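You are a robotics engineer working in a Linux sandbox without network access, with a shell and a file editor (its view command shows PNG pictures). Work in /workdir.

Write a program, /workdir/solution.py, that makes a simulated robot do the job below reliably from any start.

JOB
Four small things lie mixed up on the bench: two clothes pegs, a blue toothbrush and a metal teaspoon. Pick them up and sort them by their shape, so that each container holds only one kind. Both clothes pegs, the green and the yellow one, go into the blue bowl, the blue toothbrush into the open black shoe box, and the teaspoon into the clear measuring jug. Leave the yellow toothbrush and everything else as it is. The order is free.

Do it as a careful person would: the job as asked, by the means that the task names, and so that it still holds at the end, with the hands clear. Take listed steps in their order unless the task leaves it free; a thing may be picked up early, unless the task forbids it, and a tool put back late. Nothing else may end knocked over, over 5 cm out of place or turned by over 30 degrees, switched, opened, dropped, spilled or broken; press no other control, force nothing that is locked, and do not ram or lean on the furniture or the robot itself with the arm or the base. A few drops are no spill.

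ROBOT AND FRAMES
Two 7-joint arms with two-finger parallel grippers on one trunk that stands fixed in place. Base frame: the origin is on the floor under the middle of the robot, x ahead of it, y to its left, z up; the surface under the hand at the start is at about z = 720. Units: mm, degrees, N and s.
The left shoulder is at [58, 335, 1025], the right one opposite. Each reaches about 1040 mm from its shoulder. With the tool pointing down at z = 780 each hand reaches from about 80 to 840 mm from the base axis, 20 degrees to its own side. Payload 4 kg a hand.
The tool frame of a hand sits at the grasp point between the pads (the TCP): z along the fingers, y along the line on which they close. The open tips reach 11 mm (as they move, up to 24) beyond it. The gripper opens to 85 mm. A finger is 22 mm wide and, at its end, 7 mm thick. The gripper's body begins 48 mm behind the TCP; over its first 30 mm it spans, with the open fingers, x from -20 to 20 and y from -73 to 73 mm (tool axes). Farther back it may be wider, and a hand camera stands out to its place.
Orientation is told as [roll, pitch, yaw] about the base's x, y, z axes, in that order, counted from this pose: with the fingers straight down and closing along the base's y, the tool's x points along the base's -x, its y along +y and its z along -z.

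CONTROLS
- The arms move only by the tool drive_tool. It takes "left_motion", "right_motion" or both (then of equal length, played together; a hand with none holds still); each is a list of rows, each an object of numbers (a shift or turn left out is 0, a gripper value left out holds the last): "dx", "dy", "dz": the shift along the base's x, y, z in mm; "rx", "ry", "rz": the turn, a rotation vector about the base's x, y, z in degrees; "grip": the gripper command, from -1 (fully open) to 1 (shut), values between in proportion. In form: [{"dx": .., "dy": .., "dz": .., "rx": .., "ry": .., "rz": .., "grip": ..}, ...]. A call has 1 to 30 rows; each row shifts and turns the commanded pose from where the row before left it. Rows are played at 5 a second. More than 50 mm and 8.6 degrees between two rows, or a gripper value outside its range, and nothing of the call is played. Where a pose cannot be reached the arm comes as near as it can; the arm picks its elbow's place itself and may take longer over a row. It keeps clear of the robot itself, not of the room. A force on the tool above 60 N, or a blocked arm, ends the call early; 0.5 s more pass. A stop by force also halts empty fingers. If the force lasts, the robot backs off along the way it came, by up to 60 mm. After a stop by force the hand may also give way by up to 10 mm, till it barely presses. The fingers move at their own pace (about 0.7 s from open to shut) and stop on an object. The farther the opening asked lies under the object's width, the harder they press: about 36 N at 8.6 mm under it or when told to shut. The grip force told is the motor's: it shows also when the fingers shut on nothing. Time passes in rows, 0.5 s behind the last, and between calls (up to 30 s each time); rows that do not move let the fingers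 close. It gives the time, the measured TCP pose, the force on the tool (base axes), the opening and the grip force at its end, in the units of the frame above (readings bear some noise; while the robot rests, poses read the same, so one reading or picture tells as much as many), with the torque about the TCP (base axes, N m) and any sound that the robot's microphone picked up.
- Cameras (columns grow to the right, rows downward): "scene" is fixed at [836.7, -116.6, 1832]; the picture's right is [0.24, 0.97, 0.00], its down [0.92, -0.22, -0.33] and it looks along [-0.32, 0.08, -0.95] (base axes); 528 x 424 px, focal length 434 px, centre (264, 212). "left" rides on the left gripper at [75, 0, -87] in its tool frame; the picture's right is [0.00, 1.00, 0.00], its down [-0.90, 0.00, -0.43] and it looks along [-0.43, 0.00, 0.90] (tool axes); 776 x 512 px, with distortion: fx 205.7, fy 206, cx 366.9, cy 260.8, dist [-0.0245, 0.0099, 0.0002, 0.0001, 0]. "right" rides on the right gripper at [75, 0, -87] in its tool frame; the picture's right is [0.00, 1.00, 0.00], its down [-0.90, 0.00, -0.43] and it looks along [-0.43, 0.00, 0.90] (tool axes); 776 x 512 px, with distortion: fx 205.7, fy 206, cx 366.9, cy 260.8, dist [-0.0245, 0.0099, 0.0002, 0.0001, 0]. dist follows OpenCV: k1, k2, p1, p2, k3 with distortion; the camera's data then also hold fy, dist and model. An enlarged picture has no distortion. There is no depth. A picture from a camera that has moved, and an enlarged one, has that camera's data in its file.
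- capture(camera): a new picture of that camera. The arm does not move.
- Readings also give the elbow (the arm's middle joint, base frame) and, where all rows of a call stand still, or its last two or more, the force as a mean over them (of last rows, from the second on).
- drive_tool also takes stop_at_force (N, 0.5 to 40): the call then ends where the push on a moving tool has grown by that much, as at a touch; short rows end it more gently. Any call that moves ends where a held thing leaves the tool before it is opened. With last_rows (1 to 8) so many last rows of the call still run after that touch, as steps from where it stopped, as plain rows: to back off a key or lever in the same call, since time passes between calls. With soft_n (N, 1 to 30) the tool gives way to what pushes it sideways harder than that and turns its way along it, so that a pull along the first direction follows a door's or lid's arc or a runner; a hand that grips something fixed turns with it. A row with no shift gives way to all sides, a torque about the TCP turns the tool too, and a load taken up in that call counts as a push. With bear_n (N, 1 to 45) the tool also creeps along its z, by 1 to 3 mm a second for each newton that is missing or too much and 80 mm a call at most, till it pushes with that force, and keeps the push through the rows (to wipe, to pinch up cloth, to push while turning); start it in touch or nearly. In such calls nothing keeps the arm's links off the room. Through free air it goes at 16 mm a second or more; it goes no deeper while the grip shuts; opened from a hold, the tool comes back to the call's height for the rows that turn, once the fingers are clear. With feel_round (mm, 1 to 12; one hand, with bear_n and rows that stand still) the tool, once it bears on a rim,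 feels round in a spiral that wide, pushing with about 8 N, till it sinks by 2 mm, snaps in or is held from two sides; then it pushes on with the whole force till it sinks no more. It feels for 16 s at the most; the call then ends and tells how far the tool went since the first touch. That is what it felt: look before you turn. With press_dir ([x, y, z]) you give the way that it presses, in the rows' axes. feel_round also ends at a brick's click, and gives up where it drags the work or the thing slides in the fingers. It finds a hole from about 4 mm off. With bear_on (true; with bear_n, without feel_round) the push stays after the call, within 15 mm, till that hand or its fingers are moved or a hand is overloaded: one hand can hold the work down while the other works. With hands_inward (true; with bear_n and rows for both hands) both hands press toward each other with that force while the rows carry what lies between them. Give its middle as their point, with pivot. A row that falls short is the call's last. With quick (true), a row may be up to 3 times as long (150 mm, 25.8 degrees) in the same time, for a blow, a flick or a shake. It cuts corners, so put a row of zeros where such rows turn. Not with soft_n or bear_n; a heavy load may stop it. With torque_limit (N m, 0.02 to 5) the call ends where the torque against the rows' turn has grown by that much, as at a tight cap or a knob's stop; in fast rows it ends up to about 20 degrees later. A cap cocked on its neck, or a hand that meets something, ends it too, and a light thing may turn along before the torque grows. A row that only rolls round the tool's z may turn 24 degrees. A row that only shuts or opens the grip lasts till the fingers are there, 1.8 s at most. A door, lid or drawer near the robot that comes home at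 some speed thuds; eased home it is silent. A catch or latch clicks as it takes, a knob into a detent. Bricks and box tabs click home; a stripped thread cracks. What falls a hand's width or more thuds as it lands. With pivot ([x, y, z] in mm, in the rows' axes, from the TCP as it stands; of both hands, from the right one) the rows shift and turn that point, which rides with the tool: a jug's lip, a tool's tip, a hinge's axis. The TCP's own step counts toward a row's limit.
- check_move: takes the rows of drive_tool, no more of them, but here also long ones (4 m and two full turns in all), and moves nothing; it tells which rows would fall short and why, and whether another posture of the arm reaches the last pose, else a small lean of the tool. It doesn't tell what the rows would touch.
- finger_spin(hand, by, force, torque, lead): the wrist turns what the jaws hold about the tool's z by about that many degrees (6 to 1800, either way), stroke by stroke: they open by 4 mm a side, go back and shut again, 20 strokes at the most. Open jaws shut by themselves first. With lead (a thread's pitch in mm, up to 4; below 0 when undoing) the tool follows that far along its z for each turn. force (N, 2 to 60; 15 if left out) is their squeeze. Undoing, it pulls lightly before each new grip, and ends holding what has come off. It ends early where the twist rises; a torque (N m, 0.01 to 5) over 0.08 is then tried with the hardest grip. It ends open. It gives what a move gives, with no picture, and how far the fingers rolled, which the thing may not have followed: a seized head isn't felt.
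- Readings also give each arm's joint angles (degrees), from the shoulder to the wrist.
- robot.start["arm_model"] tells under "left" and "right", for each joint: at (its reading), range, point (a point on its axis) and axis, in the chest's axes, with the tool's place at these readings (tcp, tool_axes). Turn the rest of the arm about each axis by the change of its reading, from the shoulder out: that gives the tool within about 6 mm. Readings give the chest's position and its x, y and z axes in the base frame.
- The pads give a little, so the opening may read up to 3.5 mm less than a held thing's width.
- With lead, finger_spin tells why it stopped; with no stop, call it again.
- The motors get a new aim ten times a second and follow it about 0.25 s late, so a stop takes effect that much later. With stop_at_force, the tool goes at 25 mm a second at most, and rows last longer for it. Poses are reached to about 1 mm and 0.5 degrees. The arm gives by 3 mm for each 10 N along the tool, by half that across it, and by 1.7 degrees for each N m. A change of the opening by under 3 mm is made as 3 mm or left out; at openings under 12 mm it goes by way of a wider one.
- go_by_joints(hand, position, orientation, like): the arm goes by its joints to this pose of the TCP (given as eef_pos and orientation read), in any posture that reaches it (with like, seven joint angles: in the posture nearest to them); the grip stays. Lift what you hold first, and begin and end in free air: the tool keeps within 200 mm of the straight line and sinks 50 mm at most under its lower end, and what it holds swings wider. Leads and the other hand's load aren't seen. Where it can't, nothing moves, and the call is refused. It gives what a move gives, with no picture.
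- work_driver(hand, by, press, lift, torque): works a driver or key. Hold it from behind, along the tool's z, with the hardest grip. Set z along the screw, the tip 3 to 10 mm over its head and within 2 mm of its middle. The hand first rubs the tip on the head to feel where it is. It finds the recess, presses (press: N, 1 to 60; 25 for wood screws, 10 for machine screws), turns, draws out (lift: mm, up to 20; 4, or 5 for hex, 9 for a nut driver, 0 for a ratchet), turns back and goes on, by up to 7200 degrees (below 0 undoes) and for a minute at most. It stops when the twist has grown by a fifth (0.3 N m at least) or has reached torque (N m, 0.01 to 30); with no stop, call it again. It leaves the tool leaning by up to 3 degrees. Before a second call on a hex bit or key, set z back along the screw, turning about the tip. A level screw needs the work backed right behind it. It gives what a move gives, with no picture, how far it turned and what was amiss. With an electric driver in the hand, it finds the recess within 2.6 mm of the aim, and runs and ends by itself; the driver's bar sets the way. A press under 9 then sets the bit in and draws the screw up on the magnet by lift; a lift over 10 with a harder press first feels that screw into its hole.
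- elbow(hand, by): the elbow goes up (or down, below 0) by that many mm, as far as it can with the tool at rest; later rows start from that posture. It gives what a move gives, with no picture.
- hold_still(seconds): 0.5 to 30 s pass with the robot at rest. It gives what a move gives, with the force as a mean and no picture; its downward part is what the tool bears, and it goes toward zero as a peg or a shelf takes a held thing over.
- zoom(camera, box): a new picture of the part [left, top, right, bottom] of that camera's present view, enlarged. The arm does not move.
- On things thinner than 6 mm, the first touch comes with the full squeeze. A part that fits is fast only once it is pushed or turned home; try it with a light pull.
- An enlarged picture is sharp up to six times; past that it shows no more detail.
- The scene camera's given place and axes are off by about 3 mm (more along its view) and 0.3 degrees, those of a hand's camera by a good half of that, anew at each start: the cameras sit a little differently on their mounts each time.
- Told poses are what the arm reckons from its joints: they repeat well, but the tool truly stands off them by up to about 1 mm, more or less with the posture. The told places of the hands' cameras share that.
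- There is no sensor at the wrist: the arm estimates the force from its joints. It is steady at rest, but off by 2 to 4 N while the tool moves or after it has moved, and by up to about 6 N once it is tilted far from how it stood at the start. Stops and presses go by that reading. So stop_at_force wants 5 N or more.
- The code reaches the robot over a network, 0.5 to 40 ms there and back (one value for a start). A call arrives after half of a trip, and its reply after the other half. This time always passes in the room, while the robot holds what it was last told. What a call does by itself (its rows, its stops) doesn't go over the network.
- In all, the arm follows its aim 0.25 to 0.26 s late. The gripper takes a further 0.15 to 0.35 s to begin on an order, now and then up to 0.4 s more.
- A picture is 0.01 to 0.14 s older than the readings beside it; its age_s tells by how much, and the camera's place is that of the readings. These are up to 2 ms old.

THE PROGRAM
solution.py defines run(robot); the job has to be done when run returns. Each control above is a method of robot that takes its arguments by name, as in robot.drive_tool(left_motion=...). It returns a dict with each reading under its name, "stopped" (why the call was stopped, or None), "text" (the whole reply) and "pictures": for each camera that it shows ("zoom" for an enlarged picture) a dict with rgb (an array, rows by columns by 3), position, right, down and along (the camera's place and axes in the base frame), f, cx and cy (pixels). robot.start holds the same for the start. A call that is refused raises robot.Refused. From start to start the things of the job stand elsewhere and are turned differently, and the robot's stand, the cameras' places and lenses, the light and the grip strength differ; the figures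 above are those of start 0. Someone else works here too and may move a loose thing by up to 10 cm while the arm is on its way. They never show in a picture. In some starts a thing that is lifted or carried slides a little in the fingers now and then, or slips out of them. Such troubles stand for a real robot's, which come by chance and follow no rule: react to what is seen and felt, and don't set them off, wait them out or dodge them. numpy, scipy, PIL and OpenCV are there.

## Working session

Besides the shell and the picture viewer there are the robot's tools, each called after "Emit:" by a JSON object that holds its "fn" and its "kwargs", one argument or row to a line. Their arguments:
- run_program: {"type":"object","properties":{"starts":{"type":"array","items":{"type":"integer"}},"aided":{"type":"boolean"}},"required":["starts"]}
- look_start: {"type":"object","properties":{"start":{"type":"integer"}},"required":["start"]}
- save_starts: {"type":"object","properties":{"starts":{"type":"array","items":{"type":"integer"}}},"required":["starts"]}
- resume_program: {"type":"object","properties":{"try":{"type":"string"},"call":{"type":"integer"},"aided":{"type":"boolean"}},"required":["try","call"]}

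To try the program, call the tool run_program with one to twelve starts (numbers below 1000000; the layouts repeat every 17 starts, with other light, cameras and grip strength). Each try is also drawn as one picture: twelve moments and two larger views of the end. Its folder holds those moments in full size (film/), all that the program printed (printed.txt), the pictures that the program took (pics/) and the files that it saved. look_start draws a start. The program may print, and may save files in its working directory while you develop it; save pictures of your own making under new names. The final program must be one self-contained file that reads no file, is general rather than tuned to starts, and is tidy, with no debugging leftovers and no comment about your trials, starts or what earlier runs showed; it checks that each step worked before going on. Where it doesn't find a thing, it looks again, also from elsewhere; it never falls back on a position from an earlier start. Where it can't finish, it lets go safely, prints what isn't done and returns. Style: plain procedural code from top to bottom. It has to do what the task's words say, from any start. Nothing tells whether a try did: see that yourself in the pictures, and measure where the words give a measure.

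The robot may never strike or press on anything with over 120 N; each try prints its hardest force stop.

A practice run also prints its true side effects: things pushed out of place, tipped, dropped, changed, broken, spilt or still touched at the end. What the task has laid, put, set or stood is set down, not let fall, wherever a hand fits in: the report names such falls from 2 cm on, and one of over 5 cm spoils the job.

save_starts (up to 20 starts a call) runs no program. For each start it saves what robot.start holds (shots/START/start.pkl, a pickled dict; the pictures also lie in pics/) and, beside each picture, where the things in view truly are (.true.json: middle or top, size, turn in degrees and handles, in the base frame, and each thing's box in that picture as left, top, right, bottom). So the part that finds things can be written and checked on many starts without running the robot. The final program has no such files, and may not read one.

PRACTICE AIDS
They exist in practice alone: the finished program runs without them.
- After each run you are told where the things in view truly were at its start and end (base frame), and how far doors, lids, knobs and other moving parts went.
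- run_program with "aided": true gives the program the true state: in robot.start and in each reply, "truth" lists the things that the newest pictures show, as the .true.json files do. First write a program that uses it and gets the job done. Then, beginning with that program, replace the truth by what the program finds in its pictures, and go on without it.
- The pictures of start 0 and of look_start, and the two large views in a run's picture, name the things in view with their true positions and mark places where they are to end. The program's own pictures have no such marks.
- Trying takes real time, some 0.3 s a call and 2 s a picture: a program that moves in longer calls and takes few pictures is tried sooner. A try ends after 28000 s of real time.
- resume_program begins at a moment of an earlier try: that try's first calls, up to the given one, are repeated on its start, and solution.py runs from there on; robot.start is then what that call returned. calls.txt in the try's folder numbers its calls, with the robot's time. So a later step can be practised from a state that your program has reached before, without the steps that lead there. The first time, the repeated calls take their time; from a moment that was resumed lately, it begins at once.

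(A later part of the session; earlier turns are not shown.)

Emit:
{"fn": "run_program", "kwargs": {
  "starts": [2000,2001,2002,2003,2004,2005,2006,2007,2008,2009,2010,2011]
}}

```text
start 2000: the program ran to its end; ended at 254 s after 137 calls; force stops 0; side effects: none; picture: runs/025_start2000/film.png
truly, at the start (base frame, mm): clothes peg middle [416.0, 302.0, 725.0], turned -17.0 degrees; rinsing bowl middle [603.0, 248.0, 762.0], turned 164.0 degrees; clothes peg middle [445.0, 159.0, 725.0], turned 171.0 degrees; spare toothbrush middle [359.0, 41.0, 728.0], turned -124.0 degrees; shoe box middle [670.0, -40.0, 778.0], turned 0.0 degrees; teaspoon middle [462.0, -217.0, 727.0], turned -10.0 degrees; measuring jug middle [380.0, -420.0, 792.0], turned -83.0 degrees; peg arm middle [439.0, 166.0, 725.0], turned to -0.0 degrees (shut 0.0, open 13.0); peg arm middle [421.0, 294.0, 725.0], turned to -0.0 degrees (shut 0.0, open 13.0); wire drying stand middle [688.0, -385.0, 784.0], turned -90.0 degrees
truly, at the end (base frame, mm): clothes peg middle [602.0, 250.0, 729.0], turned 44.0 degrees; rinsing bowl middle [603.0, 248.0, 762.0], turned 164.0 degrees; clothes peg middle [596.0, 255.0, 738.0], turned 134.0 degrees; spare toothbrush middle [670.0, -43.0, 732.0], turned -180.0 degrees; shoe box middle [670.0, -40.0, 778.0], turned 0.0 degrees; teaspoon middle [369.0, -418.0, 784.0], turned 61.0 degrees; measuring jug middle [380.0, -420.0, 792.0], turned -83.0 degrees
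truly, parts that move: peg arm turns from 0 (shut) to 13 (open) degrees: -0 at the start, -0 to -0 on the way, -0 at the end; peg arm turns from 0 (shut) to 13 (open) degrees: -0 at the start, -0 to -0 on the way, -0 at the end; peg arm turns from 0 (shut) to 13 (open) degrees: -0 at the start, -0 to -0 on the way, -0 at the end; peg arm turns from 0 (shut) to 13 (open) degrees: -0 at the start, -0 to -0 on the way, -0 at the end; peg arm turns from 0 (shut) to 13 (open) degrees: -0 at the start, -0 to -0 on the way, -0 at the end; peg arm turns from 0 (shut) to 13 (open) degrees: -0 at the start, -0 to -0 on the way, -0 at the end; peg arm turns from 0 (shut) to 13 (open) degrees: -0 at the start, -0 to -0 on the way, -0 at the end; peg arm turns from 0 (shut) to 13 (open) degrees: -0 at the start, -0 to -0 on the way, -0 at the end

start 2001: the program ran to its end; ended at 220 s after 118 calls; force stops 0; side effects: none; picture: runs/025_start2001/film.png
truly, at the start (base frame, mm): clothes peg middle [591.0, 204.0, 725.0], turned -162.0 degrees; rinsing bowl middle [412.0, 371.0, 762.0], turned -85.0 degrees; clothes peg middle [589.0, 128.0, 725.0], turned 144.0 degrees; spare toothbrush middle [362.0, -32.0, 728.0], turned 71.0 degrees; shoe box middle [670.0, -40.0, 778.0], turned 0.0 degrees; teaspoon middle [453.0, -106.0, 727.0], turned 82.0 degrees; measuring jug middle [389.0, -510.0, 792.0], turned -122.0 degrees; peg arm middle [582.0, 208.0, 725.0], turned to -0.0 degrees (shut 0.0, open 13.0); peg arm middle [587.0, 138.0, 725.0], turned to -0.0 degrees (shut 0.0, open 13.0)
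truly, at the end (base frame, mm): clothes peg middle [414.0, 370.0, 729.0], turned -165.0 degrees; rinsing bowl middle [412.0, 371.0, 762.0], turned -85.0 degrees; clothes peg middle [404.0, 379.0, 738.0], turned 105.0 degrees; spare toothbrush middle [670.0, -40.0, 732.0], turned 1.0 degrees; shoe box middle [670.0, -40.0, 778.0], turned 0.0 degrees; teaspoon middle [397.0, -514.0, 785.0], turned 89.0 degrees; measuring jug middle [389.0, -510.0, 792.0], turned -122.0 degrees; peg arm middle [409.0, 387.0, 737.0], turned to -0.0 degrees (shut 0.0, open 13.0); peg arm middle [406.0, 374.0, 729.0], turned to -0.0 degrees (shut 0.0, open 13.0)
truly, parts that move: peg arm turns from 0 (shut) to 13 (open) degrees: -0 at the start, -0 to -0 on the way, -0 at the end; peg arm turns from 0 (shut) to 13 (open) degrees: -0 at the start, -0 to -0 on the way, -0 at the end; peg arm turns from 0 (shut) to 13 (open) degrees: -0 at the start, -0 to -0 on the way, -0 at the end; peg arm turns from 0 (shut) to 13 (open) degrees: -0 at the start, -0 to -0 on the way, -0 at the end; peg arm turns from 0 (shut) to 13 (open) degrees: -0 at the start, -0 to -0 on the way, -0 at the end; peg arm turns from 0 (shut) to 13 (open) degrees: -0 at the start, -0 to -0 on the way, -0 at the end; peg arm turns from 0 (shut) to 13 (open) degrees: -0 at the start, -0 to -0 on the way, -0 at the end; peg arm turns from 0 (shut) to 13 (open) degrees: -0 at the start, -0 to -0 on the way, -0 at the end

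start 2002: the program ran to its end; ended at 287 s after 157 calls; force stops 0; side effects: none; picture: runs/025_start2002/film.png
truly, at the start (base frame, mm): clothes peg middle [334.0, 240.0, 725.0], turned -13.0 degrees; rinsing bowl middle [503.0, 363.0, 762.0], turned -166.0 degrees; clothes peg middle [612.0, 120.0, 725.0], turned 159.0 degrees; spare toothbrush middle [383.0, 98.0, 728.0], turned -94.0 degrees; shoe box middle [670.0, -40.0, 778.0], turned 0.0 degrees; teaspoon middle [404.0, -82.0, 727.0], turned -98.0 degrees; measuring jug middle [403.0, -401.0, 792.0], turned 122.0 degrees; peg arm middle [340.0, 232.0, 725.0], turned to -0.0 degrees (shut 0.0, open 13.0)
truly, at the end (base frame, mm): clothes peg middle [500.0, 363.0, 729.0], turned 90.0 degrees; rinsing bowl middle [503.0, 363.0, 762.0], turned -166.0 degrees; clothes peg middle [493.0, 365.0, 738.0], turned -174.0 degrees; spare toothbrush middle [669.0, -40.0, 732.0], turned 179.0 degrees; shoe box middle [670.0, -40.0, 778.0], turned 0.0 degrees; teaspoon middle [413.0, -431.0, 785.0], turned 93.0 degrees; measuring jug middle [403.0, -401.0, 792.0], turned 122.0 degrees; peg arm middle [485.0, 371.0, 736.0], turned to -0.0 degrees (shut 0.0, open 13.0)
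truly, parts that move: peg arm turns from 0 (shut) to 13 (open) degrees: -0 at the start, -0 to -0 on the way, -0 at the end; peg arm turns from 0 (shut) to 13 (open) degrees: -0 at the start, -0 to -0 on the way, -0 at the end; peg arm turns from 0 (shut) to 13 (open) degrees: -0 at the start, -0 to -0 on the way, -0 at the end; peg arm turns from 0 (shut) to 13 (open) degrees: -0 at the start, -0 to -0 on the way, -0 at the end; peg arm turns from 0 (shut) to 13 (open) degrees: -0 at the start, -0 to -0 on the way, -0 at the end; peg arm turns from 0 (shut) to 13 (open) degrees: -0 at the start, -0 to -0 on the way, -0 at the end; peg arm turns from 0 (shut) to 13 (open) degrees: -0 at the start, -0 to -0 on the way, -0 at the end; peg arm turns from 0 (shut) to 13 (open) degrees: -0 at the start, -0 to -0 on the way, -0 at the end

start 2003: the program ran to its end; ended at 214 s after 119 calls; force stops 0; side effects: none; picture: runs/025_start2003/film.png
truly, at the start (base frame, mm): clothes peg middle [379.0, 298.0, 725.0], turned -99.0 degrees; rinsing bowl middle [552.0, 139.0, 762.0], turned -3.0 degrees; clothes peg middle [404.0, 109.0, 725.0], turned -57.0 degrees; spare toothbrush middle [300.0, 17.0, 728.0], turned -74.0 degrees; shoe box middle [620.0, -90.0, 778.0], turned 0.0 degrees; teaspoon middle [387.0, -160.0, 727.0], turned 94.0 degrees; measuring jug middle [333.0, -524.0, 792.0], turned 146.0 degrees; peg arm middle [402.0, 99.0, 725.0], turned to -0.0 degrees (shut 0.0, open 13.0); peg arm middle [372.0, 292.0, 725.0], turned to -0.0 degrees (shut 0.0, open 13.0)
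truly, at the end (base frame, mm): clothes peg middle [554.0, 139.0, 729.0], turned -135.0 degrees; rinsing bowl middle [552.0, 139.0, 762.0], turned -3.0 degrees; clothes peg middle [560.0, 133.0, 738.0], turned -45.0 degrees; spare toothbrush middle [620.0, -89.0, 732.0], turned 180.0 degrees; shoe box middle [620.0, -90.0, 778.0], turned 0.0 degrees; teaspoon middle [339.0, -557.0, 789.0], turned 77.0 degrees; measuring jug middle [333.0, -524.0, 792.0], turned 146.0 degrees
truly, parts that move: peg arm turns from 0 (shut) to 13 (open) degrees: -0 at the start, -0 to -0 on the way, -0 at the end; peg arm turns from 0 (shut) to 13 (open) degrees: -0 at the start, -0 to -0 on the way, -0 at the end; peg arm turns from 0 (shut) to 13 (open) degrees: -0 at the start, -0 to -0 on the way, -0 at the end; peg arm turns from 0 (shut) to 13 (open) degrees: -0 at the start, -0 to -0 on the way, -0 at the end; peg arm turns from 0 (shut) to 13 (open) degrees: -0 at the start, -0 to -0 on the way, -0 at the end; peg arm turns from 0 (shut) to 13 (open) degrees: -0 at the start, -0 to -0 on the way, -0 at the end; peg arm turns from 0 (shut) to 13 (open) degrees: -0 at the start, -0 to -0 on the way, -0 at the end; peg arm turns from 0 (shut) to 13 (open) degrees: -0 at the start, -0 to -0 on the way, -0 at the end

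start 2004: the program ran to its end; ended at 343 s after 151 calls; force stops 0; side effects: none; picture: runs/025_start2004/film.png
truly, at the start (base frame, mm): clothes peg middle [547.0, 58.0, 725.0], turned 142.0 degrees; rinsing bowl middle [408.0, 328.0, 762.0], turned -32.0 degrees; clothes peg middle [380.0, 115.0, 725.0], turned -115.0 degrees; spare toothbrush middle [320.0, 27.0, 728.0], turned 88.0 degrees; shoe box middle [670.0, -90.0, 778.0], turned 0.0 degrees; teaspoon middle [402.0, -139.0, 727.0], turned -14.0 degrees; measuring jug middle [438.0, -515.0, 792.0], turned -109.0 degrees; peg arm middle [371.0, 111.0, 725.0], turned to -0.0 degrees (shut 0.0, open 13.0); peg arm middle [545.0, 68.0, 725.0], turned to -0.0 degrees (shut 0.0, open 13.0)
truly, at the end (base frame, mm): clothes peg middle [410.0, 327.0, 729.0], turned -120.0 degrees; rinsing bowl middle [408.0, 328.0, 762.0], turned -32.0 degrees; clothes peg middle [416.0, 325.0, 739.0], turned -30.0 degrees; spare toothbrush middle [613.0, -81.0, 732.0], turned 0.0 degrees; shoe box middle [670.0, -90.0, 778.0], turned 0.0 degrees; teaspoon middle [443.0, -518.0, 784.0], turned 94.0 degrees; measuring jug middle [438.0, -515.0, 792.0], turned -109.0 degrees; peg arm middle [419.0, 316.0, 737.0], turned to -0.0 degrees (shut 0.0, open 13.0); peg arm middle [401.0, 325.0, 729.0], turned to -0.0 degrees (shut 0.0, open 13.0)
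truly, parts that move: peg arm turns from 0 (shut) to 13 (open) degrees: -0 at the start, -0 to -0 on the way, -0 at the end; peg arm turns from 0 (shut) to 13 (open) degrees: -0 at the start, -0 to -0 on the way, -0 at the end; peg arm turns from 0 (shut) to 13 (open) degrees: -0 at the start, -0 to -0 on the way, -0 at the end; peg arm turns from 0 (shut) to 13 (open) degrees: -0 at the start, -0 to -0 on the way, -0 at the end; peg arm turns from 0 (shut) to 13 (open) degrees: -0 at the start, -0 to -0 on the way, -0 at the end; peg arm turns from 0 (shut) to 13 (open) degrees: -0 at the start, -0 to -0 on the way, -0 at the end; peg arm turns from 0 (shut) to 13 (open) degrees: -0 at the start, -0 to -0 on the way, -0 at the end; peg arm turns from 0 (shut) to 13 (open) degrees: -0 at the start, -0 to -0 on the way, -0 at the end

start 2005: the program ran to its end; ended at 224 s after 123 calls; force stops 0; side effects: none; picture: runs/025_start2005/film.png
truly, at the start (base frame, mm): clothes peg middle [431.0, 334.0, 725.0], turned 178.0 degrees; rinsing bowl middle [579.0, 186.0, 762.0], turned -99.0 degrees; clothes peg middle [323.0, 106.0, 725.0], turned 116.0 degrees; spare toothbrush middle [340.0, -85.0, 728.0], turned -89.0 degrees; shoe box middle [670.0, -40.0, 778.0], turned 0.0 degrees; teaspoon middle [407.0, -17.0, 727.0], turned 61.0 degrees; measuring jug middle [440.0, -374.0, 792.0], turned -13.0 degrees; peg arm middle [326.0, 115.0, 725.0], turned to -0.0 degrees (shut 0.0, open 13.0); peg arm middle [424.0, 341.0, 725.0], turned to -0.0 degrees (shut 0.0, open 13.0)
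truly, at the end (base frame, mm): clothes peg middle [583.0, 185.0, 729.0], turned -135.0 degrees; rinsing bowl middle [579.0, 186.0, 762.0], turned -99.0 degrees; clothes peg middle [581.0, 175.0, 739.0], turned 141.0 degrees; spare toothbrush middle [670.0, -38.0, 732.0], turned -180.0 degrees; shoe box middle [670.0, -40.0, 778.0], turned 0.0 degrees; teaspoon middle [414.0, -383.0, 785.0], turned 47.0 degrees; measuring jug middle [440.0, -374.0, 792.0], turned -13.0 degrees
truly, parts that move: peg arm turns from 0 (shut) to 13 (open) degrees: -0 at the start, -0 to -0 on the way, -0 at the end; peg arm turns from 0 (shut) to 13 (open) degrees: -0 at the start, -0 to -0 on the way, -0 at the end; peg arm turns from 0 (shut) to 13 (open) degrees: -0 at the start, -0 to -0 on the way, -0 at the end; peg arm turns from 0 (shut) to 13 (open) degrees: -0 at the start, -0 to -0 on the way, -0 at the end; peg arm turns from 0 (shut) to 13 (open) degrees: -0 at the start, -0 to -0 on the way, -0 at the end; peg arm turns from 0 (shut) to 13 (open) degrees: -0 at the start, -0 to -0 on the way, -0 at the end; peg arm turns from 0 (shut) to 13 (open) degrees: -0 at the start, -0 to -0 on the way, -0 at the end; peg arm turns from 0 (shut) to 13 (open) degrees: -0 at the start, -0 to -0 on the way, -0 at the end

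start 2006: the program ran to its end; ended at 222 s after 122 calls; force stops 0; side effects: none; picture: runs/025_start2006/film.png
truly, at the start (base frame, mm): clothes peg middle [429.0, 240.0, 725.0], turned 67.0 degrees; rinsing bowl middle [644.0, 263.0, 762.0], turned 7.0 degrees; clothes peg middle [530.0, 142.0, 725.0], turned -169.0 degrees; spare toothbrush middle [438.0, 49.0, 728.0], turned -74.0 degrees; shoe box middle [735.0, -29.0, 778.0], turned 98.0 degrees; teaspoon middle [521.0, 8.0, 727.0], turned 85.0 degrees; measuring jug middle [438.0, -316.0, 792.0], turned -70.0 degrees; peg arm middle [438.0, 244.0, 725.0], turned to -0.0 degrees (shut 0.0, open 13.0); peg arm middle [522.0, 147.0, 725.0], turned to -0.0 degrees (shut 0.0, open 13.0)
truly, at the end (base frame, mm): clothes peg middle [647.0, 259.0, 729.0], turned -135.0 degrees; rinsing bowl middle [644.0, 263.0, 762.0], turned 7.0 degrees; clothes peg middle [640.0, 276.0, 737.0], turned 177.0 degrees; spare toothbrush middle [735.0, -27.0, 732.0], turned -119.0 degrees; shoe box middle [735.0, -29.0, 778.0], turned 98.0 degrees; teaspoon middle [414.0, -311.0, 787.0], turned 29.0 degrees; measuring jug middle [438.0, -316.0, 792.0], turned -70.0 degrees
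truly, parts that move: peg arm turns from 0 (shut) to 13 (open) degrees: -0 at the start, -0 to -0 on the way, -0 at the end; peg arm turns from 0 (shut) to 13 (open) degrees: -0 at the start, -0 to -0 on the way, -0 at the end; peg arm turns from 0 (shut) to 13 (open) degrees: -0 at the start, -0 to -0 on the way, -0 at the end; peg arm turns from 0 (shut) to 13 (open) degrees: -0 at the start, -0 to -0 on the way, -0 at the end; peg arm turns from 0 (shut) to 13 (open) degrees: -0 at the start, -0 to -0 on the way, -0 at the end; peg arm turns from 0 (shut) to 13 (open) degrees: -0 at the start, -0 to -0 on the way, -0 at the end; peg arm turns from 0 (shut) to 13 (open) degrees: -0 at the start, -0 to -0 on the way, -0 at the end; peg arm turns from 0 (shut) to 13 (open) degrees: -0 at the start, -0 to -0 on the way, -0 at the end

start 2007: the program ran to its end; ended at 277 s after 142 calls; force stops 0; side effects: none; picture: runs/025_start2007/film.png
truly, at the start (base frame, mm): clothes peg middle [471.0, 249.0, 725.0], turned 87.0 degrees; rinsing bowl middle [578.0, 300.0, 762.0], turned 2.0 degrees; clothes peg middle [606.0, 86.0, 725.0], turned 172.0 degrees; spare toothbrush middle [355.0, -11.0, 728.0], turned 105.0 degrees; shoe box middle [670.0, -40.0, 778.0], turned 0.0 degrees; teaspoon middle [390.0, -137.0, 727.0], turned -3.0 degrees; measuring jug middle [409.0, -317.0, 792.0], turned 112.0 degrees; peg arm middle [478.0, 256.0, 725.0], turned to -0.0 degrees (shut 0.0, open 13.0); peg arm middle [600.0, 93.0, 725.0], turned to -0.0 degrees (shut 0.0, open 13.0)
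truly, at the end (base frame, mm): clothes peg middle [639.0, 376.0, 729.0], turned 59.0 degrees; rinsing bowl middle [641.0, 372.0, 762.0], turned 2.0 degrees; clothes peg middle [650.0, 362.0, 733.0], turned 55.0 degrees; spare toothbrush middle [668.0, -41.0, 732.0], turned 0.0 degrees; shoe box middle [670.0, -40.0, 778.0], turned 0.0 degrees; teaspoon middle [404.0, -339.0, 783.0], turned 31.0 degrees; measuring jug middle [409.0, -317.0, 792.0], turned 112.0 degrees
truly, parts that move: peg arm turns from 0 (shut) to 13 (open) degrees: -0 at the start, -0 to -0 on the way, -0 at the end; peg arm turns from 0 (shut) to 13 (open) degrees: -0 at the start, -0 to -0 on the way, -0 at the end; peg arm turns from 0 (shut) to 13 (open) degrees: 0.8 at the start, 0.7 to 0.8 on the way, 0.7 at the end; peg arm turns from 0 (shut) to 13 (open) degrees: 0.9 at the start, 0.9 to 0.9 on the way, 0.9 at the end; peg arm turns from 0 (shut) to 13 (open) degrees: 1 at the start, 1 to 1 on the way, 1 at the end; peg arm turns from 0 (shut) to 13 (open) degrees: 1.1 at the start, 1.1 to 1.1 on the way, 1.1 at the end; peg arm turns from 0 (shut) to 13 (open) degrees: 1.1 at the start, 1.1 to 1.1 on the way, 1.1 at the end; peg arm turns from 0 (shut) to 13 (open) degrees: 1.1 at the start, 1.1 to 1.1 on the way, 1.1 at the end

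start 2008: the program ran to its end; ended at 268 s after 133 calls; force stops 0; side effects: none; picture: runs/025_start2008/film.png
truly, at the start (base frame, mm): clothes peg middle [474.0, 67.0, 725.0], turned -177.0 degrees; rinsing bowl middle [510.0, 292.0, 762.0], turned 54.0 degrees; clothes peg middle [333.0, 92.0, 725.0], turned -116.0 degrees; spare toothbrush middle [306.0, -123.0, 728.0], turned -118.0 degrees; shoe box middle [620.0, -90.0, 778.0], turned 0.0 degrees; teaspoon middle [391.0, -160.0, 727.0], turned -85.0 degrees; measuring jug middle [335.0, -488.0, 792.0], turned -158.0 degrees; peg arm middle [467.0, 73.0, 725.0], turned to -0.0 degrees (shut 0.0, open 13.0); peg arm middle [324.0, 88.0, 725.0], turned to -0.0 degrees (shut 0.0, open 13.0)
truly, at the end (base frame, mm): clothes peg middle [508.0, 290.0, 729.0], turned 4.0 degrees; rinsing bowl middle [510.0, 292.0, 762.0], turned 54.0 degrees; clothes peg middle [497.0, 297.0, 738.0], turned 70.0 degrees; spare toothbrush middle [620.0, -90.0, 732.0], turned 180.0 degrees; shoe box middle [620.0, -90.0, 778.0], turned 0.0 degrees; teaspoon middle [343.0, -500.0, 786.0], turned 75.0 degrees; measuring jug middle [335.0, -488.0, 792.0], turned -158.0 degrees
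truly, parts that move: peg arm turns from 0 (shut) to 13 (open) degrees: -0 at the start, -0 to -0 on the way, -0 at the end; peg arm turns from 0 (shut) to 13 (open) degrees: -0 at the start, -0 to -0 on the way, -0 at the end; peg arm turns from 0 (shut) to 13 (open) degrees: -0 at the start, -0 to -0 on the way, -0 at the end; peg arm turns from 0 (shut) to 13 (open) degrees: 0.4 at the start, 0.4 to 0.4 on the way, 0.4 at the end; peg arm turns from 0 (shut) to 13 (open) degrees: 1 at the start, 1 to 1 on the way, 1 at the end; peg arm turns from 0 (shut) to 13 (open) degrees: 1 at the start, 1 to 1 on the way, 1 at the end; peg arm turns from 0 (shut) to 13 (open) degrees: 1 at the start, 1 to 1 on the way, 1 at the end; peg arm turns from 0 (shut) to 13 (open) degrees: 1.1 at the start, 1 to 1.1 on the way, 1 at the end

start 2009: the program ran to its end; ended at 297 s after 159 calls; force stops 0; side effects: none; picture: runs/025_start2009/film.png
truly, at the start (base frame, mm): clothes peg middle [360.0, 237.0, 725.0], turned -112.0 degrees; rinsing bowl middle [554.0, 321.0, 762.0], turned -60.0 degrees; clothes peg middle [541.0, 140.0, 725.0], turned 139.0 degrees; spare toothbrush middle [364.0, 125.0, 728.0], turned -39.0 degrees; shoe box middle [670.0, -40.0, 778.0], turned 0.0 degrees; teaspoon middle [366.0, -78.0, 727.0], turned 62.0 degrees; measuring jug middle [428.0, -457.0, 792.0], turned -155.0 degrees; peg arm middle [351.0, 233.0, 725.0], turned to -0.0 degrees (shut 0.0, open 13.0); peg arm middle [540.0, 150.0, 725.0], turned to -0.0 degrees (shut 0.0, open 13.0); wire drying stand middle [688.0, -385.0, 784.0], turned -90.0 degrees
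truly, at the end (base frame, mm): clothes peg middle [556.0, 320.0, 729.0], turned -105.0 degrees; rinsing bowl middle [554.0, 321.0, 762.0], turned -60.0 degrees; clothes peg middle [546.0, 327.0, 738.0], turned -174.0 degrees; spare toothbrush middle [669.0, -42.0, 732.0], turned -180.0 degrees; shoe box middle [670.0, -40.0, 778.0], turned 0.0 degrees; teaspoon middle [442.0, -454.0, 775.0], turned 91.0 degrees; measuring jug middle [428.0, -457.0, 792.0], turned -155.0 degrees
truly, parts that move: peg arm turns from 0 (shut) to 13 (open) degrees: -0 at the start, -0 to -0 on the way, -0 at the end; peg arm turns from 0 (shut) to 13 (open) degrees: -0 at the start, -0 to -0 on the way, -0 at the end; peg arm turns from 0 (shut) to 13 (open) degrees: -0 at the start, -0 to -0 on the way, -0 at the end; peg arm turns from 0 (shut) to 13 (open) degrees: -0 at the start, -0 to -0 on the way, -0 at the end; peg arm turns from 0 (shut) to 13 (open) degrees: -0 at the start, -0 to -0 on the way, -0 at the end; peg arm turns from 0 (shut) to 13 (open) degrees: -0 at the start, -0 to -0 on the way, -0 at the end; peg arm turns from 0 (shut) to 13 (open) degrees: -0 at the start, -0 to -0 on the way, -0 at the end; peg arm turns from 0 (shut) to 13 (open) degrees: -0 at the start, -0 to -0 on the way, -0 at the end

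start 2010: the program ran to its end; ended at 339 s after 167 calls; force stops 0; side effects: none; picture: runs/025_start2010/film.png
truly, at the start (base frame, mm): clothes peg middle [383.0, -108.0, 725.0], turned -90.0 degrees; rinsing bowl middle [433.0, 266.0, 762.0], turned 84.0 degrees; clothes peg middle [422.0, -19.0, 725.0], turned 155.0 degrees; spare toothbrush middle [326.0, 69.0, 728.0], turned -89.0 degrees; shoe box middle [670.0, -40.0, 778.0], turned 0.0 degrees; teaspoon middle [608.0, 97.0, 727.0], turned 174.0 degrees; measuring jug middle [419.0, -333.0, 792.0], turned 25.0 degrees; peg arm middle [377.0, -115.0, 725.0], turned to -0.0 degrees (shut 0.0, open 13.0); peg arm middle [418.0, -10.0, 725.0], turned to -0.0 degrees (shut 0.0, open 13.0); wire drying stand middle [688.0, -385.0, 784.0], turned -90.0 degrees
truly, at the end (base frame, mm): clothes peg middle [436.0, 268.0, 729.0], turned -15.0 degrees; rinsing bowl middle [433.0, 266.0, 762.0], turned 84.0 degrees; clothes peg middle [438.0, 272.0, 739.0], turned -95.0 degrees; spare toothbrush middle [669.0, -41.0, 732.0], turned 180.0 degrees; shoe box middle [670.0, -40.0, 778.0], turned 0.0 degrees; teaspoon middle [384.0, -348.0, 783.0], turned 28.0 degrees; measuring jug middle [419.0, -333.0, 792.0], turned 25.0 degrees; peg arm middle [430.0, 265.0, 739.0], turned to -0.0 degrees (shut 0.0, open 13.0)
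truly, parts that move: peg arm turns from 0 (shut) to 13 (open) degrees: -0 at the start, -0 to -0 on the way, -0 at the end; peg arm turns from 0 (shut) to 13 (open) degrees: -0 at the start, -0 to -0 on the way, -0 at the end; peg arm turns from 0 (shut) to 13 (open) degrees: -0 at the start, -0 to -0 on the way, -0 at the end; peg arm turns from 0 (shut) to 13 (open) degrees: -0 at the start, -0 to -0 on the way, -0 at the end; peg arm turns from 0 (shut) to 13 (open) degrees: -0 at the start, -0 to -0 on the way, -0 at the end; peg arm turns from 0 (shut) to 13 (open) degrees: -0 at the start, -0 to -0 on the way, -0 at the end; peg arm turns from 0 (shut) to 13 (open) degrees: -0 at the start, -0 to -0 on the way, -0 at the end; peg arm turns from 0 (shut) to 13 (open) degrees: -0 at the start, -0 to -0 on the way, -0 at the end

start 2011: the program ran to its end; ended at 321 s after 165 calls; force stops 0; side effects: none; picture: runs/025_start2011/film.png
truly, at the start (base frame, mm): clothes peg middle [554.0, 163.0, 725.0], turned -3.0 degrees; rinsing bowl middle [609.0, 351.0, 762.0], turned -162.0 degrees; clothes peg middle [328.0, 246.0, 725.0], turned -87.0 degrees; spare toothbrush middle [433.0, 121.0, 728.0], turned -56.0 degrees; shoe box middle [670.0, 10.0, 778.0], turned 0.0 degrees; teaspoon middle [464.0, -182.0, 727.0], turned 17.0 degrees; measuring jug middle [418.0, -374.0, 792.0], turned 25.0 degrees; wire drying stand middle [688.0, -335.0, 784.0], turned -90.0 degrees
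truly, at the end (base frame, mm): clothes peg middle [616.0, 349.0, 729.0], turned 86.0 degrees; rinsing bowl middle [609.0, 351.0, 762.0], turned -162.0 degrees; clothes peg middle [624.0, 348.0, 743.0], turned 18.0 degrees; spare toothbrush middle [565.0, 67.0, 801.0], turned -98.0 degrees; shoe box middle [670.0, 10.0, 778.0], turned 0.0 degrees; teaspoon middle [394.0, -399.0, 787.0], turned 61.0 degrees; measuring jug middle [418.0, -374.0, 792.0], turned 25.0 degrees
truly, parts that move: peg arm turns from 0 (shut) to 13 (open) degrees: -0 at the start, -0 to -0 on the way, -0 at the end; peg arm turns from 0 (shut) to 13 (open) degrees: -0 at the start, -0 to 1.7 on the way, 1.7 at the end; peg arm turns from 0 (shut) to 13 (open) degrees: -0 at the start, -0 to -0 on the way, -0 at the end; peg arm turns from 0 (shut) to 13 (open) degrees: 2.2 at the start, 2.2 to 2.2 on the way, 2.2 at the end; peg arm turns from 0 (shut) to 13 (open) degrees: 2.1 at the start, 2.1 to 2.1 on the way, 2.1 at the end; peg arm turns from 0 (shut) to 13 (open) degrees: 2 at the start, 2 to 2 on the way, 2 at the end; peg arm turns from 0 (shut) to 13 (open) degrees: 1.9 at the start, 1.9 to 1.9 on the way, 1.9 at the end; peg arm turns from 0 (shut) to 13 (open) degrees: -0 at the start, -0 to -0 on the way, -0 at the end
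```

```bash
cd /workdir; cp solution.py dev/final_v1.py; head -3 runs/025_start2011/calls.txt | cut -c1-200; for d in runs/025_*; do echo -n "$(basename $d | cut -c10-):$(grep -c 'left the tool' $d/calls.txt) "; done; python3 - <<'E'
import cv2
im=cv2.imread('/workdir/runs/025_start2011/film.png'); cv2.imwrite('/workdir/dev/a.png',im[600:])
E
```

```text
1 2.9 s drive_tool
2 6.4 s drive_tool
3 6.4 s zoom
2000:0 2001:0 2002:0 2003:0 2004:0 2005:0 2006:0 2007:0 2008:0 2009:0 2010:0 2011:0 
```

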